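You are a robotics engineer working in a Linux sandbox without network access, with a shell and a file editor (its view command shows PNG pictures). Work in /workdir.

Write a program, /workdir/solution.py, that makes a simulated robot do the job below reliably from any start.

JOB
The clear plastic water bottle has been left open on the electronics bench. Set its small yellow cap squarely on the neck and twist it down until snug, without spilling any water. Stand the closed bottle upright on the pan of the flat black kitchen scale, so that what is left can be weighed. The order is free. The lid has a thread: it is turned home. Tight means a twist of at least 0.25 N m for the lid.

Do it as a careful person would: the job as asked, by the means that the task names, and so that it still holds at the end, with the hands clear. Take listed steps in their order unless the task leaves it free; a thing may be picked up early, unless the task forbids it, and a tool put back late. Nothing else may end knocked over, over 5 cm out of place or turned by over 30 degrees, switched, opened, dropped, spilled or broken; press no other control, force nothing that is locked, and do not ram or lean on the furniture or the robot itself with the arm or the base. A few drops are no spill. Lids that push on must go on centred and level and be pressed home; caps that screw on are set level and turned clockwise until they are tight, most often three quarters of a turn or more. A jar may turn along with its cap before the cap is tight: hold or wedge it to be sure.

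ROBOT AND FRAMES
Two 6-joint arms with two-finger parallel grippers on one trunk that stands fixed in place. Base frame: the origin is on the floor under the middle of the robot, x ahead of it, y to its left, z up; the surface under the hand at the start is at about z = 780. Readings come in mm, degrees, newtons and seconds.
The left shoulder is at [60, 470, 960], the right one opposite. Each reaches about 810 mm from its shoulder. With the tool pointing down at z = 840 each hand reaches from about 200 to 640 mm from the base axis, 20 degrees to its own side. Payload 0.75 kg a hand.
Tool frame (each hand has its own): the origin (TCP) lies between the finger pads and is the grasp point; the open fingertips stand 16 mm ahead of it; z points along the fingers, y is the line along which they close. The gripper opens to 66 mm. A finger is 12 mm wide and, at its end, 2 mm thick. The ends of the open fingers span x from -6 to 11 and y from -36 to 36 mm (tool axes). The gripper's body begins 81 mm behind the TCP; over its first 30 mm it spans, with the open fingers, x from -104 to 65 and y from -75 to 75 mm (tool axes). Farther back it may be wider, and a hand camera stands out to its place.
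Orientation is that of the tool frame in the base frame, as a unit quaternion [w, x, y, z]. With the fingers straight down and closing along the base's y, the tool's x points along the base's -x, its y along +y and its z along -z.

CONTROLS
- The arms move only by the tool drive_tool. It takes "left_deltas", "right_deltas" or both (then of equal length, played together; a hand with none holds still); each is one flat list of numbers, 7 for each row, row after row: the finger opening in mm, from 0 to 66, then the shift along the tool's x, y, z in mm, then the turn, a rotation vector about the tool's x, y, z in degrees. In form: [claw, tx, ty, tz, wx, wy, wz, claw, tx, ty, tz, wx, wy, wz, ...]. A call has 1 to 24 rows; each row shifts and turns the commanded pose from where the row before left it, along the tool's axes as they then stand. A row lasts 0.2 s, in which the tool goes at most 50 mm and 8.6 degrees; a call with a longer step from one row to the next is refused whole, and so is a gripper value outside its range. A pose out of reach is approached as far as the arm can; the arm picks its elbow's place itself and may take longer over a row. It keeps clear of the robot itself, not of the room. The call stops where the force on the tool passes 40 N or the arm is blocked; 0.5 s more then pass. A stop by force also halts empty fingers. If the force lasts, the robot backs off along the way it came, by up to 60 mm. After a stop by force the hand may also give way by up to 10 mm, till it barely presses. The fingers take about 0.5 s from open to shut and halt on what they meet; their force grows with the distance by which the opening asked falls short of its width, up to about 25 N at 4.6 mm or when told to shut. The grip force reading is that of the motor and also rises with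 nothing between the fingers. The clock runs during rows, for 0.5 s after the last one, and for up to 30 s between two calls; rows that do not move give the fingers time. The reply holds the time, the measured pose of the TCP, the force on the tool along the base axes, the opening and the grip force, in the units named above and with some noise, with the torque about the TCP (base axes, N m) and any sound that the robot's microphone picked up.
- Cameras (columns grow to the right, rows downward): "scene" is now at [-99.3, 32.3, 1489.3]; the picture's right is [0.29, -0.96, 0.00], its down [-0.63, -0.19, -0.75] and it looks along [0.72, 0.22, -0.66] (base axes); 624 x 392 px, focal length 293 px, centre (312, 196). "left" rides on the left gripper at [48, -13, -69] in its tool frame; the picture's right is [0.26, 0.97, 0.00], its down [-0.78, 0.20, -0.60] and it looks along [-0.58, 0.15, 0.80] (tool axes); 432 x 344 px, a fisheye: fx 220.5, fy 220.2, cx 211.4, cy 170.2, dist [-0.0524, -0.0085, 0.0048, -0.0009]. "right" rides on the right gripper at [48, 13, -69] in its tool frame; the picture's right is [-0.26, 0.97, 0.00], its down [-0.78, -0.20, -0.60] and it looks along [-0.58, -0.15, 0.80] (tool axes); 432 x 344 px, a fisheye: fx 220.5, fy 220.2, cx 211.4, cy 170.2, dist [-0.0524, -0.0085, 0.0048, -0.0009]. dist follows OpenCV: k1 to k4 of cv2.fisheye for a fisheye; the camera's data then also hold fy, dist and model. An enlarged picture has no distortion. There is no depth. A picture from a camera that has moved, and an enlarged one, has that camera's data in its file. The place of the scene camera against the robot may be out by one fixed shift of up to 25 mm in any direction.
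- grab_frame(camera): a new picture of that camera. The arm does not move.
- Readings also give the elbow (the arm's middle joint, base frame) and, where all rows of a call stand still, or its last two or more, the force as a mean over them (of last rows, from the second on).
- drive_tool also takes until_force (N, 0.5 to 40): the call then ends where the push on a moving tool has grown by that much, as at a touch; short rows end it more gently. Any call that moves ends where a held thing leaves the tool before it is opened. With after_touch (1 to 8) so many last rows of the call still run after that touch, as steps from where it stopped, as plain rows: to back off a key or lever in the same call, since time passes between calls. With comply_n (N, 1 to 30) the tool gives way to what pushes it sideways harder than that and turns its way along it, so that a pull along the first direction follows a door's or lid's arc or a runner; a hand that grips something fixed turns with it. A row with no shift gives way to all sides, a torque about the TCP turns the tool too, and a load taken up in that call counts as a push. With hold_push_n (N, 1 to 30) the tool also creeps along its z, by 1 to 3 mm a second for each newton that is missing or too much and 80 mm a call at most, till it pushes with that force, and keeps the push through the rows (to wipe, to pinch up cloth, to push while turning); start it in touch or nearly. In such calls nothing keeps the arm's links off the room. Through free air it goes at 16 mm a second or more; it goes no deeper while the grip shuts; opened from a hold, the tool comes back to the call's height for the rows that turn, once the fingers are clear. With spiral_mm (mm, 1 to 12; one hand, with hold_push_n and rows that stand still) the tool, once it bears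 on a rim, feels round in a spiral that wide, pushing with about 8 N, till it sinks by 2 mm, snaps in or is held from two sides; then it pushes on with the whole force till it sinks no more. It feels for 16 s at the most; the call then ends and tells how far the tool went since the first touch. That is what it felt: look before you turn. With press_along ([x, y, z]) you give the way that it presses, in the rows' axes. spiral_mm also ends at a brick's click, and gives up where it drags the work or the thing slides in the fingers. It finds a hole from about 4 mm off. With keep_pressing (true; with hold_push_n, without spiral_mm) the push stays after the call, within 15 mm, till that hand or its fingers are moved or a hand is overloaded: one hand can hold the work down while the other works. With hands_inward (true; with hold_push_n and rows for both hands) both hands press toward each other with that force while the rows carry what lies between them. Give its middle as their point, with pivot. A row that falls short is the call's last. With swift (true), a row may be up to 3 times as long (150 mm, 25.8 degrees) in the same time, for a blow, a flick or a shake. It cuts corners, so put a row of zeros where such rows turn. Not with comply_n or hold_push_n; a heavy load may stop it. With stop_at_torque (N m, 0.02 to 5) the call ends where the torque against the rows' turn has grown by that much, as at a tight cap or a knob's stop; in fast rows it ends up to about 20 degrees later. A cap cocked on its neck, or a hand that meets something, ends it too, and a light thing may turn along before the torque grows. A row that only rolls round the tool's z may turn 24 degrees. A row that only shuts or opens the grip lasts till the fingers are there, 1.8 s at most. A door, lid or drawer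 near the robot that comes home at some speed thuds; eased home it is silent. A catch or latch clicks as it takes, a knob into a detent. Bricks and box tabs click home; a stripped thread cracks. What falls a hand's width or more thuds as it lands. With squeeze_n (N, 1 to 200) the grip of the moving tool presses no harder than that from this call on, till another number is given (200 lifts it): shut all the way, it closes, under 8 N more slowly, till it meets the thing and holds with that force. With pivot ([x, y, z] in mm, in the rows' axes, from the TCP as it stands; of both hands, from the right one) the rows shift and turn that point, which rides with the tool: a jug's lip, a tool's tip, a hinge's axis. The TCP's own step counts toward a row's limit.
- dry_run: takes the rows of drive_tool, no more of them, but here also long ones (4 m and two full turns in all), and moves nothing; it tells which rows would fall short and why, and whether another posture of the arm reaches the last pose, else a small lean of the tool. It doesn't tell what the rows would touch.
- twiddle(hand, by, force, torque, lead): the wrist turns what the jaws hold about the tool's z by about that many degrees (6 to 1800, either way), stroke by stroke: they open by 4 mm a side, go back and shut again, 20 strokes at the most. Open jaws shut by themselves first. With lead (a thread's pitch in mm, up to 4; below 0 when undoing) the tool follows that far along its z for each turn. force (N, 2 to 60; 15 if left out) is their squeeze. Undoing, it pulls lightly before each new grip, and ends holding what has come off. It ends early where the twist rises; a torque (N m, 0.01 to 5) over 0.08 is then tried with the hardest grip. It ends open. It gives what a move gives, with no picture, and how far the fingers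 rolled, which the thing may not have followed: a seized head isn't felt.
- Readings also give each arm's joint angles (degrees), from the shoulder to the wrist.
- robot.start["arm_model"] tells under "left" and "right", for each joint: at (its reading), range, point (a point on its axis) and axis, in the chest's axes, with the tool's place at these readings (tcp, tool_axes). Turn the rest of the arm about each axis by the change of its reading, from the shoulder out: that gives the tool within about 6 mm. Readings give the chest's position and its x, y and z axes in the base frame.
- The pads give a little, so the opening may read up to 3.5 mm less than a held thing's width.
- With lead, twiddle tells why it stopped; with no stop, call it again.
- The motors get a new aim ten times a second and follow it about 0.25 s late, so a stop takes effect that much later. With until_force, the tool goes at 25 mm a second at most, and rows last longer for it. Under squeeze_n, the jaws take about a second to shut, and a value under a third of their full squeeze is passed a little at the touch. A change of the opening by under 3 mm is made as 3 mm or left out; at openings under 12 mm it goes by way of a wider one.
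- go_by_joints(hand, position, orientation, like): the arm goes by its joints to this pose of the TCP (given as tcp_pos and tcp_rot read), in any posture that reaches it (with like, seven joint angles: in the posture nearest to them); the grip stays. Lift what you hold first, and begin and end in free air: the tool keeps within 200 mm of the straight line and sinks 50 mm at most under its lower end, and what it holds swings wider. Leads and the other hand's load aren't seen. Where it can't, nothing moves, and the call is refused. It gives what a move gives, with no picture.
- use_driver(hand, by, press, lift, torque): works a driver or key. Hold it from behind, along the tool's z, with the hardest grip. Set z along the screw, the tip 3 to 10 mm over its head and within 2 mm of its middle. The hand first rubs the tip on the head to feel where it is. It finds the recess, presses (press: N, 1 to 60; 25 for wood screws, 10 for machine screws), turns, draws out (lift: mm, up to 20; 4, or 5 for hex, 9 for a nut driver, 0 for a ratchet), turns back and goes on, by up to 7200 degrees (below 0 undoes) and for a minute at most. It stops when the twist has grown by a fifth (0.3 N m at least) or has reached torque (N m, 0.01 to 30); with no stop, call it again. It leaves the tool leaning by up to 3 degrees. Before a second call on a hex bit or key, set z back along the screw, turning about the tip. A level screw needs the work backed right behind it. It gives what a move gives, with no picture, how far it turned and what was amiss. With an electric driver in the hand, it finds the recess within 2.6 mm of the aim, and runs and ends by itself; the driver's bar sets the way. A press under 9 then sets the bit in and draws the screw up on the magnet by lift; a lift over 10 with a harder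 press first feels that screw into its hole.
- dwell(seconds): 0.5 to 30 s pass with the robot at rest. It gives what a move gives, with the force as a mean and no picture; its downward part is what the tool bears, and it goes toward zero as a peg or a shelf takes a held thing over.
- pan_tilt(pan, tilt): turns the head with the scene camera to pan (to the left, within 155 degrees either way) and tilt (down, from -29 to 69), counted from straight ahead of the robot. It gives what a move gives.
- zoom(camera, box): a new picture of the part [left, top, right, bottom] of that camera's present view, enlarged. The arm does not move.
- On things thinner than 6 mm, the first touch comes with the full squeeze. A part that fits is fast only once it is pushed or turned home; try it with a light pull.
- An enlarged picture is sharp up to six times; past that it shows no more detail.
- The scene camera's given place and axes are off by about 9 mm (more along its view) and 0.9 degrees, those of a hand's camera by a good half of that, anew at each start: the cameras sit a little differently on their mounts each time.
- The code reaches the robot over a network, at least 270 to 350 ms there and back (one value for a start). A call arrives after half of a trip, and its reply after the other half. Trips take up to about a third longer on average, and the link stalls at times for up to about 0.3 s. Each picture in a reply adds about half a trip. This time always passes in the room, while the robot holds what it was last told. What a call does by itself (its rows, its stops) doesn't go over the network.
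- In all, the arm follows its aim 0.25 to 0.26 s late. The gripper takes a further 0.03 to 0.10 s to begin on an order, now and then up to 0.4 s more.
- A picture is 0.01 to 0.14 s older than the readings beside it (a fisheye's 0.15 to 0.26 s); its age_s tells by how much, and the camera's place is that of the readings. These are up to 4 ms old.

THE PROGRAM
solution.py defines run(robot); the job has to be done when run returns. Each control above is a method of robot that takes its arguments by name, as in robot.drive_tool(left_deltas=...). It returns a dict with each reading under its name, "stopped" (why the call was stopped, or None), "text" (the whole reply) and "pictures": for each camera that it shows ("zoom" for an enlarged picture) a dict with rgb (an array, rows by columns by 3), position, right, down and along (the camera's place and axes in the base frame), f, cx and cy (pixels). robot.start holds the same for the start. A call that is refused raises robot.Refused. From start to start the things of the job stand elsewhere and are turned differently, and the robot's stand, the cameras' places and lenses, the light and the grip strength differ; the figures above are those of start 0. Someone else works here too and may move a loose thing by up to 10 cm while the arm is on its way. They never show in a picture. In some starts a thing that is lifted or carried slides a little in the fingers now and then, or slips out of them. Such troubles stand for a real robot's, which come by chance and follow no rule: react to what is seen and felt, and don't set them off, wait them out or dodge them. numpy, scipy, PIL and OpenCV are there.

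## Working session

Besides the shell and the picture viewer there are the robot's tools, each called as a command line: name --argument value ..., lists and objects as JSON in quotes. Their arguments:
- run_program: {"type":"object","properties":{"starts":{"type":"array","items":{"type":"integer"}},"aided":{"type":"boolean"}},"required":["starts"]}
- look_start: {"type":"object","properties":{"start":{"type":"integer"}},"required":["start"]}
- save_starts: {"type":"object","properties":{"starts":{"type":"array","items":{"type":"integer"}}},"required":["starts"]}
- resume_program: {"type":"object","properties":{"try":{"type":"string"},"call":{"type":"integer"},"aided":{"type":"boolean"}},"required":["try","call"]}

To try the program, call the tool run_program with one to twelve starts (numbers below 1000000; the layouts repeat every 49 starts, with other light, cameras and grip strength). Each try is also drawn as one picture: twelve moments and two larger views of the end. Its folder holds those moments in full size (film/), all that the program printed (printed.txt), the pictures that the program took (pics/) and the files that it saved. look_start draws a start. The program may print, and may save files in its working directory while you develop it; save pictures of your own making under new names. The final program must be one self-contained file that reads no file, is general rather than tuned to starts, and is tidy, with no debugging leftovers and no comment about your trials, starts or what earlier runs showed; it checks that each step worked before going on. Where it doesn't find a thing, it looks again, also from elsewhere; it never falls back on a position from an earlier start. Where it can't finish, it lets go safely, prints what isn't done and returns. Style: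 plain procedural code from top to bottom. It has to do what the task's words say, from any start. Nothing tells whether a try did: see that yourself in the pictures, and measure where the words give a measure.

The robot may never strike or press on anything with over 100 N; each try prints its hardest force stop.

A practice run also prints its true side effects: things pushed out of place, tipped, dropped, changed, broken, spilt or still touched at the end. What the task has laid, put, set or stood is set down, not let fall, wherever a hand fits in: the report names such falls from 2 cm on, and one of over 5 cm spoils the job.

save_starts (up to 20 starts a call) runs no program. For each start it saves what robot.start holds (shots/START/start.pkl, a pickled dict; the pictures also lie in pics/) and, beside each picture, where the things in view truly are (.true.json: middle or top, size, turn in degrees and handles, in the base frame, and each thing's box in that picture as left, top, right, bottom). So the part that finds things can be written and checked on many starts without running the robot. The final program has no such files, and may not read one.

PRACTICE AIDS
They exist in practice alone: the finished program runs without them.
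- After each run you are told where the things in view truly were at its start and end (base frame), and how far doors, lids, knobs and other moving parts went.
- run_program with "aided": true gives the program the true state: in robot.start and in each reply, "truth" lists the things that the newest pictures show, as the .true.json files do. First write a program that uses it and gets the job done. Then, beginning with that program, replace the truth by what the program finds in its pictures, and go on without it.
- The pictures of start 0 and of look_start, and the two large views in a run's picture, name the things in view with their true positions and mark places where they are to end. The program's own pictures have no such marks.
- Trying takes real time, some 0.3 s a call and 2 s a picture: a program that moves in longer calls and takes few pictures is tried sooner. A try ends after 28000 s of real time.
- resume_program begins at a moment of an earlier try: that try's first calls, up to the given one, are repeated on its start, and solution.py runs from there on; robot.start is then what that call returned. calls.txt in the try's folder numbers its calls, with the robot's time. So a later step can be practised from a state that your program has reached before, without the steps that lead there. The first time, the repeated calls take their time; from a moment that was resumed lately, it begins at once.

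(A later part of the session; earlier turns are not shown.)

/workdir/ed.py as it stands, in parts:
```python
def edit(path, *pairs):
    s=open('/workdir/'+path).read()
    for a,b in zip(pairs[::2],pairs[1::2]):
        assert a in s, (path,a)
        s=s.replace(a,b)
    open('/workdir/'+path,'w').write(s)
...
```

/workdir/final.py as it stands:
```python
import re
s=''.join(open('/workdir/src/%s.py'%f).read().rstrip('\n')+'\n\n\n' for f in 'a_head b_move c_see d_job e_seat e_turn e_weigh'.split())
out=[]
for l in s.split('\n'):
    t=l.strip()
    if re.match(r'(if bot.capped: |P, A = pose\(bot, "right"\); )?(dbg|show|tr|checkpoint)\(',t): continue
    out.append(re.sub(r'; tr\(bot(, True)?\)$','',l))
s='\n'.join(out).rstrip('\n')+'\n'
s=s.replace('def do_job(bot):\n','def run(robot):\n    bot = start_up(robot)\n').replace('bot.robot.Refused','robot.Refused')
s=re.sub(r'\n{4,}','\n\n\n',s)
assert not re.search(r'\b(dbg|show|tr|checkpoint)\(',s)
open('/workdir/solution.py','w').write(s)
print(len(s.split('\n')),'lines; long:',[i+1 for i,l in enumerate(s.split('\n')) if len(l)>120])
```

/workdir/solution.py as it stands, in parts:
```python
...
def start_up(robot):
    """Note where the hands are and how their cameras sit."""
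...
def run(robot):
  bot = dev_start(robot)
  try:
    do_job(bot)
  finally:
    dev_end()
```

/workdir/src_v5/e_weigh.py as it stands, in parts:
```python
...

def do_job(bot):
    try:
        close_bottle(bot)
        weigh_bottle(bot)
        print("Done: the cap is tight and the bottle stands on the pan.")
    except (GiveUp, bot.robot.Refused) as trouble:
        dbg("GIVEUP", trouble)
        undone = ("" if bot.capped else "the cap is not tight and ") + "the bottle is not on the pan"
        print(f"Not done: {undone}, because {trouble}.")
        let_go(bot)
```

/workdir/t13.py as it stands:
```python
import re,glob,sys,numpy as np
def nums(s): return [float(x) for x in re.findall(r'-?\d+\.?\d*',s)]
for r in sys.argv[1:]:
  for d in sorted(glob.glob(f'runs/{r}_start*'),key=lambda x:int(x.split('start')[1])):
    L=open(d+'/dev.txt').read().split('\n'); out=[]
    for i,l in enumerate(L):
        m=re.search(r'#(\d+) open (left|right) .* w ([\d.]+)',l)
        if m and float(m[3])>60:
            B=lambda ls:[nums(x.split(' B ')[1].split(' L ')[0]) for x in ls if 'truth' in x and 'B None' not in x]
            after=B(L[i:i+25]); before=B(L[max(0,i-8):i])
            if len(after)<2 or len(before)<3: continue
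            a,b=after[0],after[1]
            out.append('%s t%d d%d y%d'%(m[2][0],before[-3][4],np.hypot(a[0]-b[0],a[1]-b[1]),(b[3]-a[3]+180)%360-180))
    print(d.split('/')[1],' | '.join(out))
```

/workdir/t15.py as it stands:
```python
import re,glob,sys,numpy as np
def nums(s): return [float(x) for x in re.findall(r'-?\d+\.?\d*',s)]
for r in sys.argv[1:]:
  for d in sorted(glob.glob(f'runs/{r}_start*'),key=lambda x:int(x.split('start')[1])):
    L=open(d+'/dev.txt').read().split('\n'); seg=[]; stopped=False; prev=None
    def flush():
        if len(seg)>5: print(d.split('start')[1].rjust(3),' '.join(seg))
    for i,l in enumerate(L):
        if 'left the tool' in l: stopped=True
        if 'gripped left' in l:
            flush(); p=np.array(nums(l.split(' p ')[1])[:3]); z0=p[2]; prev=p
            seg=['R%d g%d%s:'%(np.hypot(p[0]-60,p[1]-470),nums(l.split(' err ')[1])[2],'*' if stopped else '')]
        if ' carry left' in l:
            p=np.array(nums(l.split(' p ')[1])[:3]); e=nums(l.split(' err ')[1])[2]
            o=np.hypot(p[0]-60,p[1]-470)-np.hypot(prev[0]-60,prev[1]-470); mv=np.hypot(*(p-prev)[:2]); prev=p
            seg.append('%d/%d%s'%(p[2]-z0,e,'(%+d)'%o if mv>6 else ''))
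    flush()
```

```bash
cd /workdir && python3 t15.py 051; python3 ev.py 051; python3 t13.py 051 | head -40
```

```text
  1 R629 g-9: 0/-20 0/-31 0/-42 5/-40 5/-44 12/-38(-24) 14/-35(-26) 13/-32(-25) 13/-29(-25) 13/-26(-24) 12/-25(-10)
  1 R504 g-7: 0/-17 0/-28 8/-32 12/-15(+19) 11/-14(+22) 9/-16(+23) 8/-18(+22) 10/-17(+23) 8/-20(+25) 9/-20(+16)
  2 R657 g-12: 0/-23 0/-34 0/-44 2/-42(-24) 7/-39(-29) 12/-36(-27) 14/-33(-27) 12/-31(-13)
  2 R547 g-8: 0/-19 0/-30 2/-39 6/-40 10/-17(+14) 12/-16(+18) 9/-17(+19) 9/-18(+20) 8/-20(+20) 9/-21(+14)
 10 R627 g-10: 0/-21 0/-32 1/-42 5/-41 7/-42 22/-29(-27)
 10 R633 g-8*: 0/-19 0/-30 0/-40 4/-41 4/-44 9/-40(-27) 13/-36(-27) 15/-32(-28) 14/-29(-27) 13/-27(-27) 11/-26
 10 R495 g-4*: 0/-15 0/-25 5/-31 13/-28 13/-13(+13) 11/-13(+18) 10/-14(+20) 9/-15(+19) 9/-16(+20) 8/-17(+21) 9/-18(+23) 9/-19(+21)
 15 R567 g-6: 0/-17 0/-28 0/-38 5/-39 9/-40 11/-17(+10) 12/-16(+14) 9/-17(+14) 10/-17(+17) 8/-18(+16) 9/-19(+16)
 16 R675 g-11: 0/-22 0/-33 0/-45 1/-43(-27) 2/-43(-28) 8/-39(-27) 12/-36(-28)
 16 R573 g-5: 0/-16 0/-27 0/-38 4/-40 10/-39 13/-16(+11) 10/-16(+13) 10/-17(+15) 9/-18(+17) 8/-19(+18) 10/-19(+6)
 18 R573 g-8: 0/-19 0/-30 1/-39 5/-40 10/-40 17/-33(-25) 13/-30(-27)
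 18 R533 g-7: 0/-18 0/-29 2/-38 11/-36 11/-17(+18) 12/-15(+23) 8/-18(+22) 10/-17(+23) 8/-19(+23) 8/-21(+10)
 19 R555 g-8: 0/-19 0/-30 2/-39 8/-39 27/0(-24)
 19 R542 g-8*: 0/-18 0/-29 3/-37 10/-37 17/-31(-25) 14/-27(-27) 13/-25(-28) 14/-21(-12)
 19 R463 g-4*: 0/-15 0/-26 8/-29 13/-11(+18) 10/-12(+20) 10/-12(+22) 9/-13(+21) 8/-15(+23) 8/-16(+22) 8/-18(+24) 8/-19(+23) 9/-19(+16)
 21 R580 g-7: 0/-18 0/-29 0/-39 6/-38 13/-34(-26) 14/-30(-28) 11/-30(-18)
 21 R516 g-7: 0/-18 0/-29 4/-36 9/-37 13/-14(+11) 11/-13(+14) 9/-15(+15)
 21 R561 g-7: 0/-18 0/-29 2/-38 9/-38 12/-16(+10) 12/-15(+15) 10/-15(+17) 9/-16(+18)
 21 R627 g-7: 0/-19 0/-30 0/-41 3/-41 5/-42 6/-44 11/-19(+11) 12/-18(+17)
 22 R600 g-9: 0/-20 0/-31 0/-42 6/-38 12/-18(+5) 11/-17(+10) 10/-18(+10) 10/-19(+11)
 22 R642 g-10: 0/-21 0/-32 0/-43 10/-21(+6) 11/-20(+7)
 27 R591 g-8: 0/-19 0/-30 0/-40 6/-39 12/-35(-25) 13/-32(-27) 14/-29(-27) 13/-27(-18)
 27 R521 g-7: 0/-18 0/-29 6/-33 12/-15(+15) 11/-14(+18) 10/-15(+20) 9/-15(+18) 8/-18(+20) 9/-18(+22) 8/-20(+20)
 30 R522 g-8: 0/-19 1/-28 6/-33 15/-26(-24) 13/-24(-27)
 30 R483 g-6: 0/-17 0/-27 7/-31 11/-14(+18) 11/-14(+20) 10/-15(+21) 10/-15(+21) 9/-16(+23) 8/-18(+23) 7/-20(+23) 8/-20(+20)
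 34 R616 g-6: 0/-18 0/-29 0/-40 3/-41 5/-42 7/-43 14/-37(-25) 14/-34(-27) 13/-31(-8)
 34 R565 g-7: 0/-18 0/-29 2/-38 7/-39 11/-17(+11) 11/-17(+15) 10/-17(+15) 9/-18(+17) 9/-19(+16) 9/-20(+14)
start1 L22.3@24 c11 L22.7@154 R30.2@177 c10 L36.0@228 gap-7.2 T268.0:0.47 R28.4@416 c16 off [-1.75 8.12 0. ]
start2 L22.9@24 c8 L23.1@71 R30.7@94 c10 L36.1@145 gap-6.8 T264.0:0.47 R27.3@313 c4 SLID off [-335.32 68.57 0. ] R27.8@373 c17 off [3.13 6.78 0. ]
start10 L23.2@22 c6 SLID LEFT L22.8@65 c11 L23.2@119 R30.4@146 capslid(-2,17) c12 L35.3@201 capslid(-2,17) capslid(-2,17) gap-7.3 T263.0:0.47 R28.5@357 c20 off [14.42 9.28 0. ]
start15 L23.0@25 R30.8@59 c11 L35.1@114 gap-6.9 T272.0:0.48 R27.7@303 c15 off [ 12.59 -11.06 0. ]
start16 L23.1@23 c7 L23.4@74 R30.4@97 c11 L37.6@149 gap-1.9 gap-6.5 T268.0:0.46 R27.4@329 c19 off [9.28 8.3 0. ]
start18 L22.4@24 c7 L22.4@70 R30.8@99 c10 L36.7@148 gap-7.1 T305.0:0.47 R26.8@332 c16 off [14.56 -7.34 0. ]
start19 L22.4@22 c4 SLID L22.4@66 c4 LEFT c1 L22.7@100 c8 L23.2@142 R30.5@169 c12 L36.7@226 capslid(0,21) gap-7.2 T268.0:0.5 R27.8@388 c15 off [7.23 7.45 0. ]
start21 L22.8@24 c7 L23.2@69 R30.4@88 c7 SLID L22.8@129 c8 SLID L22.8@169 c8 L37.2@209 gap-6.8 T268.0:0.54 R25.8@392 c15 off [9.18 6.56 0. ]
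start22 L22.7@20 R30.6@46 c8 SLID L22.3@95 c5 L36.4@132 gap-7.3 T263.0:0.47 R29.5@301 c15 off [-4.9 -6.14 0. ]
start27 L22.7@28 c8 L22.7@77 R31.3@104 c4 SLID L22.7@149 c10 L36.2@195 gap-6.6 T281.0:0.48 R27.4@359 c16 off [ 42.51 -16.71 0. ] R27.1@461 c6 off [ 7.25 -2.56 0. ]
start30 L23.7@19 c5 L22.9@62 R30.9@94 c11 L33.3@149 gap-7.2 T263.0:0.5 R27.8@351 c17 off [7.42 0.7 0. ]
start34 L22.8@25 c9 L22.4@77 R30.7@102 capslid(5,17) c10 L35.4@154 capslid(4,17) capslid(4,18) gap-7.4 T272.0:0.49 R29.4@319 c17 off [ 11.67 -10.49 0. ]
051_start1 l t0 d0 y0 | r t1 d0 y0
051_start2 l t0 d0 y0 | r t2 d0 y0 | r t3 d0 y0
051_start10 l t2 d0 y0 | r t5 d0 y0
051_start15 l t0 d0 y0 | r t6 d0 y0
051_start16 l t1 d0 y0 | r t3 d0 y0
051_start18 l t0 d0 y0 | r t3 d0 y0
051_start19 l t0 d0 y0 | r t1 d0 y0
051_start21 l t1 d0 y0 | r t2 d0 y0
051_start22 l t1 d0 y0 | r t4 d0 y0
051_start27 l t0 d0 y0 | r t7 d0 y0 | r t5 d0 y0
051_start30 l t1 d0 y0 | r t4 d0 y0
051_start34 l t0 d0 y0 | r t5 d0 y0
```

```bash
cd /workdir && python3 final.py && python3 -m py_compile solution.py && python3 -m pyflakes solution.py; sed -n 225,330p solution.py
```

```text
1225 lines; long: []
    drive(bot, hand, [STILL] * rows, squeeze_n=squeeze)
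    return bot.now[hand + "_width"]


def wait(bot, seconds=0.5):
    bot.now = bot.robot.dwell(seconds=seconds)


# ---------------------------------------------------------------- cameras

def camera_axes(picture):
    return np.array([picture["right"], picture["down"], picture["along"]])


def fisheye_gain(picture, angle):
    return 1 + sum(k * angle ** (2 * i + 2) for i, k in enumerate(picture["dist"]))


def project(picture, points):
    """The pixels at which points appear."""
    local = (points - picture["position"]) @ camera_axes(picture).T
    if picture.get("model") == "fisheye":
        radius = np.linalg.norm(local[..., :2], axis=-1, keepdims=True) + 1e-9
        angle = np.arctan2(radius, local[..., 2:])
        plane = local[..., :2] / radius * angle * fisheye_gain(picture, angle)
    else:
        plane = local[..., :2] / local[..., 2:]
    return plane * [picture["f"], picture.get("fy", picture["f"])] + [picture["cx"], picture["cy"]]


def rays(picture, pixels):
    """The unit directions in which pixels look."""
    plane = (pixels - np.array([picture["cx"], picture["cy"]])) / [picture["f"], picture.get("fy", picture["f"])]
    radius = np.linalg.norm(plane, axis=-1, keepdims=True) + 1e-9
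    angle = np.arctan(radius)
    if picture.get("model") == "fisheye":
        for _ in range(8):
            angle = radius / fisheye_gain(picture, angle)
    return np.concatenate([plane / radius * np.sin(angle), np.cos(angle)], -1) @ camera_axes(picture)


def at_height(picture, pixel, height):
    """The point at a given height that a pixel shows."""
    ray = rays(picture, pixel)
    return picture["position"] + ray * (height - picture["position"][2]) / ray[2]


def sample(image, pixels):
    """Interpolated values of a one-channel image."""
    grid = pixels.reshape(-1, pixels.shape[-2], 2).astype(np.float32)
    values = cv2.remap(image, grid[..., 0], grid[..., 1], cv2.INTER_LINEAR, borderMode=cv2.BORDER_REPLICATE)
    return values.reshape(pixels.shape[:-1])


def look(bot, camera, box=None):
    """A new picture, enlarged if a box is given, with a hand camera's place corrected."""
    if box is None:
        picture = dict(bot.robot.grab_frame(camera=camera)["pictures"][camera])
    else:
        picture = dict(bot.robot.zoom(camera=camera, box=[int(x) for x in box])["pictures"]["zoom"])
    picture["position"] = np.array(picture["position"], float)
    if camera != "scene":
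        place, axes = pose(bot, camera)
        lean = bot.lean[camera]
        picture["position"] = place + lean @ (picture["position"] - place) - axes @ bot.mount_error[camera]
        picture.update({name: lean @ picture[name] for name in ("right", "down", "along")})
    return picture


def present_view(bot, camera):
    """The data of a camera's whole view as it stands now, without taking a picture."""
    if camera == "scene":
        return bot.view["scene"]
    place, axes = pose(bot, camera)
    view = dict(bot.view[camera])
    view["position"] = place + axes @ (view["position"] - bot.mount_error[camera])
    view.update({name: axes @ view[name] for name in ("right", "down", "along")})
    return view


def close_up(bot, camera, place, radius):
    """An enlarged picture of a ball of that radius round a place."""
    view = present_view(bot, camera)
    size = np.array(view["rgb"].shape[1::-1])
    half = view["f"] * radius / length(place - view["position"])
    half = np.clip(half, size.min() / 12, size.min() / 2) * (size / size.min() if camera == "scene" else 1)
    middle = np.clip(project(view, place), half, size - half)
    return look(bot, camera, [*(middle - half), *(middle + half)])


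def calibrate_camera(bot, hand):
    """Find how a hand's camera sits on its mount by matching the edges of the open fingertips."""
    if bot.mount_quality[hand] > 0.85:
        return
    picture = look(bot, hand, [114, 70, 314, 210])
    place, axes = pose(bot, hand)
    points, tangents = [], []
    for side in (-1, 1):
        corners = np.array([[-7.4, 0, 5], [-4.95, 0, 16], [4.95, 0, 16], [4.95, 1.7, 16], [5.4, 9.2, 7]])
        corners = (corners + [FINGER_X, bot.now[hand + "_width"] / 2, 0]) * [1, side, 1]
        for start, end, count in zip(corners, corners[1:], (10, 12, 0, 10)):
            points += [start + share * (end - start) for share in np.linspace(0.1, 0.9, count)]
            tangents += [side * (end - start)] * count
    points = place + np.array(points) @ axes.T
    normals = unit(project(picture, points + 0.01 * np.array(tangents) @ axes.T) - project(picture, points))
    normals = normals @ [[0, -1], [1, 0]]
python3.13: No module named pyflakes
```

```bash
cd /workdir && sed -n 600,1240p solution.py
```

```text
        picture = middle_of_scene(bot)
        middle = at_height(picture, np.array([picture["cx"], picture["cy"]]), bench + SCALE_HEIGHT / 2)
        score, place, yaw = match_scale(picture, middle, 380, range(0, 360, 6))
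        if score > 0.56:
            return SimpleNamespace(pan=flat(place), yaw=yaw, bench=bench)
    raise GiveUp("the scale could not be found")


def follow_scale(bot, scale):
    """Look at the scale again, which the bottle may partly hide, and note if it has been moved."""
    near = scale.pan + (scale.bench + SCALE_HEIGHT / 2) * UP
    yaws = range(scale.yaw - 48, scale.yaw + 49, 6)
    score, place, yaw = match_scale(close_up(bot, "scene", near, 230), near, 135, yaws)
    if score > 0.45 and length(place - near) > 14:
        scale.pan, scale.yaw = flat(place), yaw


# ---------------------------------------------------------------- the bottle

def start_up(robot):
    """Note where the hands are and how their cameras sit."""
    bot = SimpleNamespace(robot=robot, now=robot.start, head=None, aim={}, jaw={}, view={}, lean={},
                          mount_error={}, mount_quality={}, below_ring=None, seated=False, capped=False)
    for hand in SHOULDER:
        place, axes = bot.aim[hand] = read_pose(bot, hand)
        bot.jaw[hand], bot.lean[hand] = 66, np.eye(3)
        bot.mount_error[hand], bot.mount_quality[hand] = np.zeros(3), 0.5
        view = dict(robot.start["pictures"][hand])
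        view["position"] = (view["position"] - place) @ axes
        view.update({name: view[name] @ axes for name in ("right", "down", "along")})
        bot.view[hand] = view
    return bot


def holds(bot, hand):
    """Whether the shut fingers have the bottle or the cap between them."""
    return bot.jaw[hand] == 0 and bot.now[hand + "_width"] > 18


def close_on_bottle(bot, hand, band, stations, below_ring):
    """Steer the level hand by its camera onto the bottle, by way of (back, rise) stations, and grip it.

    `band` is where the yellow ring, or the cap on it, is thought to be. Returns whether the bottle is held.
    """
    band_above_ring = CAP_ABOVE_FOOT + CAP_HEIGHT / 2 - RING_ABOVE_FOOT if bot.capped else 0
    for _ in range(10):
        back, rise = stations[0]
        axes = facing(hand, band, 0)
        reach(bot, hand, band - back * axes[:, 2] + (rise - band_above_ring) * UP, axes, 3 if back < 80 else 9, 25)
        calibrate_camera(bot, hand)
        seen = neck_from_side(close_up(bot, hand, band, 28 + back / 4), band, 25 + back / 4)
        if seen is None:
            seen = neck_from_side(close_up(bot, hand, band, 130), band, 170)
        if seen is None:
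            return False
        stations = stations[1:] if length(flat(seen - band)) < 6 + back / 3 else BOTTLE_STATIONS
        band = bot.band = seen
        if not stations:
            break
    else:
        return False
    axes = facing(hand, band, 0)
    reach(bot, hand, band - (below_ring + band_above_ring) * UP - FINGER_X * axes[:, 0], axes, 1.5, 8)
    set_jaws(bot, hand, 0, squeeze=8, rows=8)
    set_jaws(bot, hand, 0)
    bot.below_ring = below_ring
    return holds(bot, hand)


def back_off(bot, hand):
    """Open a level hand and draw it straight back from the bottle."""
    set_jaws(bot, hand, 66)
    shift_by(bot, hand, -110 * unit(flat(pose(bot, hand)[1][:, 2])), step=12)


def grip_bottle(bot, hand, below_ring):
    """Find the bottle and take hold of it from the side, trying again if it has been moved or is missed."""
    for _ in range(4):
        outline, height = (closed_outline, CAP_ABOVE_FOOT) if bot.capped else (ring_outline, RING_ABOVE_FOOT)
        band = search_bench(bot, outline, BENCH + height)
        if band is not None:
            band[2] = BENCH + height + bot.capped * CAP_HEIGHT / 2
            room = length(flat(band - SHOULDER[hand])) - 305
            if close_on_bottle(bot, hand, band, [(min(190, room), 25)] + BOTTLE_STATIONS, below_ring):
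                return
            back_off(bot, hand)
        park_level(bot, hand)
    raise GiveUp("the bottle could not be found and gripped")


def straddle_neck(bot, hand):
    """Shift the open hand sideways until the neck is midway between its fingers, so that neither drags it."""
    for _ in range(4):
        place, axes = pose(bot, hand)
        near = place + 20 * UP
        seen = neck_from_side(close_up(bot, hand, near, 50), near, 60)
        if seen is None or abs((seen - place) @ axes[:, 1]) < 4:
            return
        shift_by(bot, hand, (seen - place) @ axes[:, 1] * axes[:, 1], step=3)


def open_gently(bot, hand):
    """Open the fingers in stages, so that a leaning bottle rights itself; if it has left them, rise over it first."""
    if not holds(bot, hand):
        shift_by(bot, hand, MOST_SAG * UP, step=8)
    width = bot.now[hand + "_width"]
    for opening in (width + 7, width + 16, 66):
        set_jaws(bot, hand, min(opening, 66))
    straddle_neck(bot, hand)


def renew_grip(bot, hand, below_ring):
    """Let go of the standing bottle and take it anew, looking for it from afar if it has left the fingers."""
    held, band = holds(bot, hand), flat(pose(bot, hand)[0]) + bot.band[2] * UP
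    open_gently(bot, hand)
    if not (held and close_on_bottle(bot, hand, band, BOTTLE_STATIONS[1:], below_ring)):
        back_off(bot, hand)
        park_level(bot, hand)
        grip_bottle(bot, hand, below_ring)


def yellow_in_hand(bot, hand):
    """Which pixels show yellow in a close picture of what the fingers hold."""
    return (yellowness(close_up(bot, hand, pose(bot, hand)[0], 32))[0] > 0.26).astype(np.uint8)


def has_slid(bot, hand):
    """Whether the bottle's ring has left the place in the picture that it had when the lift began."""
    near_yellow = cv2.dilate(yellow_in_hand(bot, hand), np.ones((25, 25), np.uint8))
    return np.sum(near_yellow & bot.grip_mark) < 0.6 * np.sum(bot.grip_mark)


def carry(bot, hand, target, watch=True):
    """Take the held bottle to a place of the tool in short legs, upright. Returns False once it slides or is lost."""
    for leg in range(40):
        place, axes = pose(bot, hand)
        way = target - place
        distance = length(flat(way))
        highest_aim = place[2] + MOST_SAG
        if leg == 0 and way @ outward(hand, place) > 10:
            highest_aim = target[2] + TRAVEL_SAG * length(flat(place - SHOULDER[hand]))
        gain = 0.5 if distance > 10 and way[2] > 0 else 1
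        rise = min(np.clip(gain * way[2], -12, 12), highest_aim - bot.aim[hand][0][2])
        if distance < 4 and (abs(way[2]) < 5 or way[2] > 0 and rise < 2):
            break
        shift = flat(way) * min(1, 28 / max(distance, 1)) + rise * UP
        upright = facing(hand, place + shift, 0) @ bot.grip_tilt
        ran = shift_by(bot, hand, shift, 0.7 * turn_between(axes, upright), step=7)
        if not ran or not holds(bot, hand):
            return False
        if watch and has_slid(bot, hand):
            shift_by(bot, hand, -flat(shift) / 2, step=4)
            return False
    return True


def lift(bot, hand):
    """Raise the bottle, which has just been gripped, a little way straight up. Returns whether it came along."""
    place, axes = pose(bot, hand)
    bot.grip_mark = yellow_in_hand(bot, hand)
    bot.grip_tilt = facing(hand, place, 0).T @ axes
    return carry(bot, hand, place + CARRY_HEIGHT * UP)


def set_down(bot, hand, floor):
    """Lower the held bottle or cap until it stands: the hand then stays put while its aim sinks below it.

    `floor` is the tool's height at which that is expected; higher up, sticking joints are the likelier cause.
    """
    heights = []
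    while holds(bot, hand) and len(heights) < 45:
        heights.append(pose(bot, hand)[0][2])
        low = heights[-1] < floor + 13
        still = len(heights) > 2 and heights[-3] - heights[-1] < 1.5
        if still and heights[-1] > bot.aim[hand][0][2] + (2 if low else 20):
            return
        if not shift_by(bot, hand, -4 * UP, step=2) and low:
            return


def shift_bottle(bot, spot, below_ring):
    """Stand the open bottle on a spot with the left hand, which then holds it that far below the ring."""
    for _ in range(40):
        place = pose(bot, "left")[0]
        arrived = length(flat(place - spot)) < (32 if bot.below_ring == below_ring else 20)
        wanted = below_ring if arrived else NECK_GRIP
        if bot.below_ring != wanted:
            renew_grip(bot, "left", wanted)
        elif arrived:
            return
        else:
            if lift(bot, "left"):
                carry(bot, "left", flat(spot) + (place[2] + CARRY_HEIGHT) * UP)
            set_down(bot, "left", place[2])
            bot.below_ring = None
    raise GiveUp("the bottle kept sliding in the fingers")


def release_bottle(bot, hand):
    """Let go of the standing bottle and take the hand out of the way."""
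    open_gently(bot, hand)
    back_off(bot, hand)
    park_level(bot, hand)


# ---------------------------------------------------------------- fetching the cap

def room_beside(bot, base):
    """How far the bottle stands to the left of the right arm when that reaches for the cap."""
    return (pose(bot, "left")[0] - base) @ np.cross(UP, outward("right", base))


def clear_way(bot, base):
    """Move the bottle aside, keeping it well on the bench, if the right hand has no room to reach the cap."""
    room, ahead = room_beside(bot, base), outward("right", base)
    if room < 145:
        spot = pose(bot, "left")[0] + (185 - room) * np.cross(UP, ahead)
        shift_bottle(bot, spot + ahead * max(0, WORK_SPOT[0] + 10 - spot[0]) / ahead[0], NECK_GRIP)


def over_cap(base, rise, pitch):
    """The place and axes of the right tool when it points at the cap's middle from `rise` above its base."""
    axes = facing("right", base, pitch)
    middle = base + CAP_HEIGHT / 2 * UP
    return middle + axes[:, 2] * (rise - CAP_HEIGHT / 2) / axes[2, 2] - CAP_IN_TOOL[0] * axes[:, 0], axes


def pitch_for(base):
    """Straight down where the arm reaches that way, and otherwise at a slant."""
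    return 90 if length(flat(base - SHOULDER["right"])) < TOP_DOWN_REACH else 65


def pick_cap(bot, base):
    """Steer the right hand down over the cap and grip it. Returns whether it is held."""
    set_jaws(bot, "right", 66, rows=1)
    if pose(bot, "right")[0][2] > 1000:
        move(bot, "right", within_reach(base, 440) + 1060 * UP, facing("right", base, 90), step=40)
    stations = [(160, 40), (75, 0), (42, 0)]
    for _ in range(8):
        rise, back = stations[0]
        place, axes = over_cap(base, rise, pitch_for(base))
        reach(bot, "right", place - back * outward("right", base), axes, 2 if rise < 50 else 10, 25)
        calibrate_camera(bot, "right")
        seen = pick_out(close_up(bot, "right", base, 20 + rise / 4), cap_outline, BENCH)
        if seen is None:
            seen = pick_out(close_up(bot, "right", base, 130), cap_outline, BENCH)
        if seen is None or room_beside(bot, seen) < 122:
            return False
        settled = length(seen - base) < 5 + rise / 3 and (rise > 50 or pitch_for(seen) <= pitch_for(base))
        stations = stations[1:] if settled else [(75, 0), (42, 0)]
        pitch, base = pitch_for(base), seen
        if not stations:
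            break
    else:
        return False
    set_jaws(bot, "right", 50, rows=1)
    for rise in (26, 18):
        reach(bot, "right", *over_cap(base, rise, pitch), 1.0, 6)
        base = fit_yellow(close_up(bot, "right", base, 24), cap_outline, base)[0]
    place, axes = pose(bot, "right")
    bot.cap_in_tool, bot.cap_pitch, bot.bench_height = (base - place) @ axes, pitch, base[2]
    set_jaws(bot, "right", 0, squeeze=8, rows=8)
    set_jaws(bot, "right", 0)
    return holds_cap(bot)


def holds_cap(bot):
    """Whether the right fingers have shut to the cap's width."""
    return bot.jaw["right"] == 0 and 24 < bot.now["right_width"] < 35


def held_cap(bot):
    """Where the base of the cap in the right hand is now."""
    place, axes = pose(bot, "right")
    return place + axes @ bot.cap_in_tool


def cap_sits_well(bot, slack):
    """Look at the held cap. Returns whether it is gripped from above and within `slack` of its proper place."""
    if not holds_cap(bot) or bot.cap_pitch != 90:
        return False
    seen = pick_out(close_up(bot, "right", held_cap(bot) + 8 * UP, 30), cap_outline, held_cap(bot)[2])
    if seen is None:
        return False
    place, axes = pose(bot, "right")
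    bot.cap_in_tool = (seen - place) @ axes
    return length(bot.cap_in_tool - CAP_IN_TOOL) < slack


def bring_cap(bot, spot, rise):
    """Take the held cap to that far above a spot of the bench."""
    axes = bot.lean["right"] @ facing("right", spot, bot.cap_pitch)
    reach(bot, "right", flat(spot) + (bot.bench_height + rise) * UP - axes @ bot.cap_in_tool, axes, 6, 12)


def put_cap_down(bot):
    """Lay the held cap beside the work spot. Returns its place, or None if it is no longer in the hand."""
    height = held_cap(bot)[2] - bot.bench_height
    bring_cap(bot, CAP_SPOT, height if height < 100 else 260)
    bring_cap(bot, CAP_SPOT, 25)
    set_down(bot, "right", pose(bot, "right")[0][2] - held_cap(bot)[2] + bot.bench_height - 3)
    base = held_cap(bot) if holds_cap(bot) else None
    set_jaws(bot, "right", 66)
    shift_by(bot, "right", 60 * UP, step=10)
    return base


# ---------------------------------------------------------------- setting the cap on the neck

def round_held_cap(bot):
    """Points that enclose the held cap, to hide it when the ring is looked for."""
    return np.vstack([circle(held_cap(bot) + height * UP, CAP_RADIUS + 2.5) for height in (-2, CAP_HEIGHT + 2)])


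def look_down_bottle(bot):
    """Bring the right camera over the open neck, and learn from the upright bottle how the hand truly leans.

    Returns the middle of the ring, or None.
    """
    ring = flat(pose(bot, "left")[0]) + (BENCH + RING_ABOVE_FOOT) * UP
    lens = bot.view["right"]["position"] - bot.mount_error["right"]
    near, plain_views = False, 0
    for aside in NECK_VIEWS:
        axes = bot.lean["right"] @ facing("right", ring, 90)
        reach(bot, "right", ring + (130 if near else 155) * UP - axes @ lens + axes[:, :2] @ aside, axes, 2.5, 12)
        picture = close_up(bot, "right", ring, 26 if near else 60)
        seen = pick_out(picture, ring_outline, BENCH + RING_ABOVE_FOOT, round_held_cap(bot))
        if seen is not None and near:
            axis, plain = bottle_axis(picture, seen)
            upright = rotation(np.degrees(np.cross(axis, UP)))
            place = pose(bot, "right")[0]
            bot.lean["right"] = upright @ bot.lean["right"]
            seen = place + upright @ (seen - place)
            plain_views += plain
        near = seen is not None
        ring = seen if near else ring
        if plain_views == 2:
            break
    return ring if near else None


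def measure_fit(bot, ring, span):
    """Measure the held cap and the ring in one picture. Returns the ring's middle, or None if either is unclear."""
    cap = held_cap(bot)
    picture = close_up(bot, "right", (cap + ring) / 2 + 6 * UP, 23 + 0.3 * (cap - ring)[2])
    spans = (span, span / 2, 0.8, 0.5, 0.4)
    cap, cap_share = fit_yellow(picture, cap_outline, cap, spans)
    seen, ring_share = fit_yellow(picture, ring_outline, ring, spans)
    place, axes = pose(bot, "right")
    if cap_share < 0.55 or ring_share < 0.4:
        return None
    bot.cap_in_tool = (cap - place) @ axes
    return seen


def sink_cap(bot, rim, goal):
    """Lower the cap, keeping it centred, until it is `goal` above the rim or is held up. Returns its height."""
    free_lag = -np.inf
    for _ in range(60):
        miss = rim - held_cap(bot)
        gap, aside = -miss[2], flat(miss)
        lag = pose(bot, "right")[0][2] - bot.aim["right"][0][2]
        if gap > 1.5 or free_lag == -np.inf:
            free_lag = max(free_lag, lag)
        centred = length(aside) < 0.35 + 0.08 * max(gap - 2, 0) or gap < 0
        if gap < goal + 0.7 and centred or lag > free_lag + 3.5:
            break
        down = min(np.clip(0.4 * gap, 1.5, 5), max(gap - goal, 1.0)) if centred else 0.3 * (gap > max(goal, 1.5))
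        gain = 0.3 if gap < -2 else 0.6 if length(aside) < 2 else 0.9
        nudge(bot, "right", gain * aside - down * UP)
    return gap


def raise_cap(bot, rim, height):
    """Draw the cap straight up until it is that far above the rim."""
    for _ in range(20):
        miss = rim - held_cap(bot)
        if -miss[2] > height:
            return
        nudge(bot, "right", 5 * UP + 0.5 * flat(miss))


def seat_cap(bot):
    """Set the held cap over the neck, so that it sinks onto the thread. Returns whether it sits there."""
    bring_cap(bot, CAP_SPOT, 260)
    ring = look_down_bottle(bot) if holds_cap(bot) else None
    if ring is None or not cap_sits_well(bot, 8):
        return False
    axes = bot.lean["right"] @ facing("right", ring, 90)
    reach(bot, "right", ring + (RIM_ABOVE_RING + 28) * UP - axes @ bot.cap_in_tool, axes, 2, 10)
    ring = measure_fit(bot, ring, 5)
    for offset in SEAT_OFFSETS:
        to_rim = RIM_ABOVE_RING * UP + axes[:, :2] @ offset
        if ring is not None:
            sink_cap(bot, ring + to_rim, 8)
            ring = measure_fit(bot, ring, 3)
        if ring is None:
            break
        gap = sink_cap(bot, ring + to_rim, -12)
        if gap < -4.5:
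            return True
        raise_cap(bot, ring + to_rim, 15)
    shift_by(bot, "right", 45 * UP, step=5)
    return False


# ---------------------------------------------------------------- screwing the cap down

def cap_on_neck(bot, base):
    """Look between the open fingers. Returns whether the cap's yellow top still covers the mouth."""
    picture = close_up(bot, "right", base + 6 * UP, 26)
    top = project(picture, circle(base + CAP_HEIGHT * UP, CAP_RADIUS / 2))
    return np.mean(sample(yellowness(picture)[0], top) > 0.26) > 0.5


def centre_on_cap(bot, base):
    """Bring the open fingers plumb and evenly round the cap on the neck. Returns where its base is."""
    axes = facing("right", base, 90)
    shift_by(bot, "right", np.zeros(3), turn_between(pose(bot, "right")[1], axes))
    for _ in range(2):
        seen, share = fit_yellow(close_up(bot, "right", base + 6 * UP, 26), cap_outline, base)
        if share > 0.4:
            base = seen
        reach(bot, "right", base + 12 * UP - 0.5 * axes[:, 0], axes, 0.7, 5)
    return base


def roll(bot, degrees):
    """Turn the right hand clockwise about its own line. Returns the torque that then opposes it."""
    along = bot.aim["right"][1][:, 2]
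    count = int(np.ceil(abs(degrees) / 13))
    drive(bot, "right", [(np.zeros(3), along * degrees / count)] * count + [STILL] * 3)
    return -np.dot(bot.now["right_wrist_torque"], along)


def grip_cap(bot):
    """Shut on the cap softly, so as not to push it askew, and then hard."""
    set_jaws(bot, "right", 0, squeeze=8, rows=6)
    set_jaws(bot, "right", 0)


def press_cap(bot):
    """Bear lightly on the gripped cap, so that its thread takes; the robot lowers its aim for this by itself."""
    drive(bot, "right", [STILL] * 8, hold_push_n=CAP_PUSH)
    bot.aim["right"] = pose(bot, "right")[0], bot.aim["right"][1]


def take_cap_off(bot, base, turned):
    """Undo a cap that has been turned by so much, and lift it off the neck."""
    for _ in range(int(turned / STROKE) + 2):
        base = centre_on_cap(bot, base)
        roll(bot, STROKE)
        grip_cap(bot)
        roll(bot, -STROKE)
        set_jaws(bot, "right", 48)
    base = centre_on_cap(bot, base)
    grip_cap(bot)
    place, axes = pose(bot, "right")
    bot.cap_in_tool = (base - place) @ axes
    raise_cap(bot, base, 45)
    if held_cap(bot)[2] < base[2] + 40:
        raise GiveUp("the cap is stuck on the neck")
    bot.seated = False


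def screw_cap(bot):
    """Turn the seated cap stroke by stroke until it is tight, while the left hand holds the bottle down on the bench.

    Returns whether it ran down its thread to that; a cap that jams early or never takes is lifted off again.
    """
    base, bot.seated = held_cap(bot), True
    set_jaws(bot, "right", 48)
    shift_by(bot, "left", -HOLD_DOWN * UP, step=4)
    friction = (np.mean([roll(bot, 10) for _ in range(3)]) - np.mean([roll(bot, -10) for _ in range(3)])) / 2
    turned, snug_at, done = 0.0, [], False
    while not done and turned < 900 and cap_on_neck(bot, base):
        base = centre_on_cap(bot, base)
        grip_cap(bot)
        if not holds_cap(bot):
            raise GiveUp("the cap on the neck could not be gripped")
        press_cap(bot)
        stroke, twist = 0.0, 0.0
        while not done and stroke < STROKE + 40 * (twist > RISING_TWIST):
            step = 4 if twist > RISING_TWIST else 13
            stroke, twist = stroke + step, roll(bot, step) - friction
            if twist > SNUG_TWIST:
                snug_at.append(turned + stroke)
            done = twist > FIRM_TWIST or len(snug_at) > 10
        turned += stroke
        set_jaws(bot, "right", 48)
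        roll(bot, -stroke)
    bot.seated = cap_on_neck(bot, base)
    tight = bot.seated and done and snug_at[0] > 150
    if bot.seated and not tight:
        take_cap_off(bot, base, min(turned, 450))
    shift_by(bot, "left", HOLD_DOWN * UP, step=4)
    return tight


# ---------------------------------------------------------------- the job

def find_cap(bot):
    """The place of the cap on the bench. The bottle is moved aside if it hides the cap or is in the way."""
    set_jaws(bot, "right", 66)
    park(bot, "right")
    base = search_bench(bot, cap_outline, BENCH)
    if base is None:
        shift_bottle(bot, SIDE_SPOT, NECK_GRIP)
        base = search_bench(bot, cap_outline, BENCH)
    if base is None:
        raise GiveUp("the cap could not be found")
    base[2] = BENCH
    clear_way(bot, base)
    return base


def close_bottle(bot):
    """Hold the bottle with the left hand, and fetch the cap, seat it and screw it down with the right."""
    park(bot, "right")
    park_level(bot, "left")
    grip_bottle(bot, "left", NECK_GRIP)
    base = None
    for _ in range(10):
        if pick_cap(bot, find_cap(bot) if base is None else base):
            bring_cap(bot, held_cap(bot), 40)
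            bring_cap(bot, CAP_SPOT, 40)
            if cap_sits_well(bot, 4):
                shift_bottle(bot, WORK_SPOT, SHOULDER_GRIP)
                if cap_sits_well(bot, 5) and seat_cap(bot) and screw_cap(bot):
                    bot.capped = True
                    set_jaws(bot, "right", 66)
                    park_level(bot, "right")
                    release_bottle(bot, "left")
                    return
        base = put_cap_down(bot) if holds_cap(bot) else None
    raise GiveUp("the cap could not be set on the neck and turned tight")


def find_closed_bottle(bot):
    """The base of the cap on the closed bottle as the head sees it."""
    base = search_bench(bot, closed_outline, BENCH + CAP_ABOVE_FOOT)
    if base is None:
        raise GiveUp("the closed bottle could not be found")
    return base


def sighted(bot, base, foot):
    """Where the closed bottle is, from the head's line of sight to its cap and the height of its foot."""
    eye = bot.view["scene"]["position"]
    return flat(eye + (base - eye) * (foot + CAP_ABOVE_FOOT - eye[2]) / (base[2] - eye[2]))


def hand_offset(bot, offset, foot):
    """Look at the bottle in the right hand, to renew the offset from what the head sees to that hand's readings."""
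    hand, height = pose(bot, "right")[0], foot + CAP_ABOVE_FOOT
    seen = pick_out(close_up(bot, "scene", flat(hand) + height * UP, 85), closed_outline, height)
    return offset if seen is None else flat(hand) - sighted(bot, seen, foot)


def carry_to_pan(bot, scale, base):
    """Carry the gripped bottle to the pan and set it down there, or on the bench if it slides early on the way."""
    start = pose(bot, "right")[0]
    raised = SCALE_HEIGHT * (length(sighted(bot, base, scale.bench + SCALE_HEIGHT) - scale.pan) < ON_SCALE)
    floor = start[2] - raised
    offset = hand_offset(bot, flat(start) - sighted(bot, base, scale.bench + raised), scale.bench + raised)
    steady = lift(bot, "right")
    if steady and length(flat(scale.pan + offset - start)) < NEAR_SCALE + 60:
        steady = carry(bot, "right", flat(start) + (floor + SCALE_CARRY_HEIGHT) * UP)
    if not steady:
        set_down(bot, "right", start[2])
        return
    for _ in range(5):
        way = length(flat(scale.pan + offset - pose(bot, "right")[0]))
        if not holds(bot, "right") or way < (9 if steady else 20):
            break
        if not steady and way > NEAR_SCALE:
            set_down(bot, "right", floor)
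            return
        height = floor + SCALE_CARRY_HEIGHT + (0 if steady else 10)
        steady = carry(bot, "right", scale.pan + offset + height * UP, watch=steady) and steady
        follow_scale(bot, scale)
        if steady:
            offset = hand_offset(bot, offset, scale.bench + pose(bot, "right")[0][2] - floor - SETTLING)
    set_down(bot, "right", floor + SCALE_HEIGHT)


def weigh_bottle(bot):
    """Stand the closed bottle on the pan with the right hand, and check from the head that it is there."""
    base = find_closed_bottle(bot)
    scale = find_scale(bot, base[2] - CAP_ABOVE_FOOT)
    for _ in range(10):
        grip_bottle(bot, "right", CLOSED_GRIP)
        carry_to_pan(bot, scale, base)
        release_bottle(bot, "right")
        base = find_closed_bottle(bot)
        follow_scale(bot, scale)
        if length(sighted(bot, base, scale.bench + SCALE_HEIGHT) - scale.pan) < ON_PAN:
            return
    raise GiveUp("the bottle could not be stood on the pan")


def let_go(bot):
    """Put down whatever is still held, and take the hands clear."""
    if holds_cap(bot) and not bot.seated:
        shift_by(bot, "right", MOST_SAG * UP, step=5)
        put_cap_down(bot)
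    for hand in ("right", "left"):
        if is_level(bot, hand) and bot.jaw[hand] == 0:
            set_down(bot, hand, BENCH + RING_ABOVE_FOOT)
            release_bottle(bot, hand)
        else:
            set_jaws(bot, hand, 66)
            park(bot, hand)


def run(robot):
    bot = start_up(robot)
    try:
        close_bottle(bot)
        weigh_bottle(bot)
        print("Done: the cap is tight and the bottle stands on the pan.")
    except (GiveUp, robot.Refused) as trouble:
        undone = ("" if bot.capped else "the cap is not tight and ") + "the bottle is not on the pan"
        print(f"Not done: {undone}, because {trouble}.")
        let_go(bot)
```

```bash
cd /workdir && python3 - <<'E'
exec(open('ed.py').read())
edit('src/e_weigh.py','def do_job(bot):\n    try:','def do_job(bot):\n    """Close the bottle, then weigh it; if that fails, say what is left undone and let go."""\n    try:')
edit('final.py',"s=s.replace('def do_job(bot):\\n','def run(robot):\\n    bot = start_up(robot)\\n')","s=s.replace('def do_job(bot):\\n','def run(robot):\\n').replace('let go.\"\"\"\\n    try:','let go.\"\"\"\\n    bot = start_up(robot)\\n    try:')")
E
python3 final.py && python3 -m py_compile solution.py && tail -16 solution.py && cp solution.py final_v2.py && grep -n "truth\|open(\|pickle" solution.py
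```

```text
1226 lines; long: []
        else:
            set_jaws(bot, hand, 66)
            park(bot, hand)


def run(robot):
    """Close the bottle, then weigh it; if that fails, say what is left undone and let go."""
    bot = start_up(robot)
    try:
        close_bottle(bot)
        weigh_bottle(bot)
        print("Done: the cap is tight and the bottle stands on the pan.")
    except (GiveUp, robot.Refused) as trouble:
        undone = ("" if bot.capped else "the cap is not tight and ") + "the bottle is not on the pan"
        print(f"Not done: {undone}, because {trouble}.")
        let_go(bot)
```

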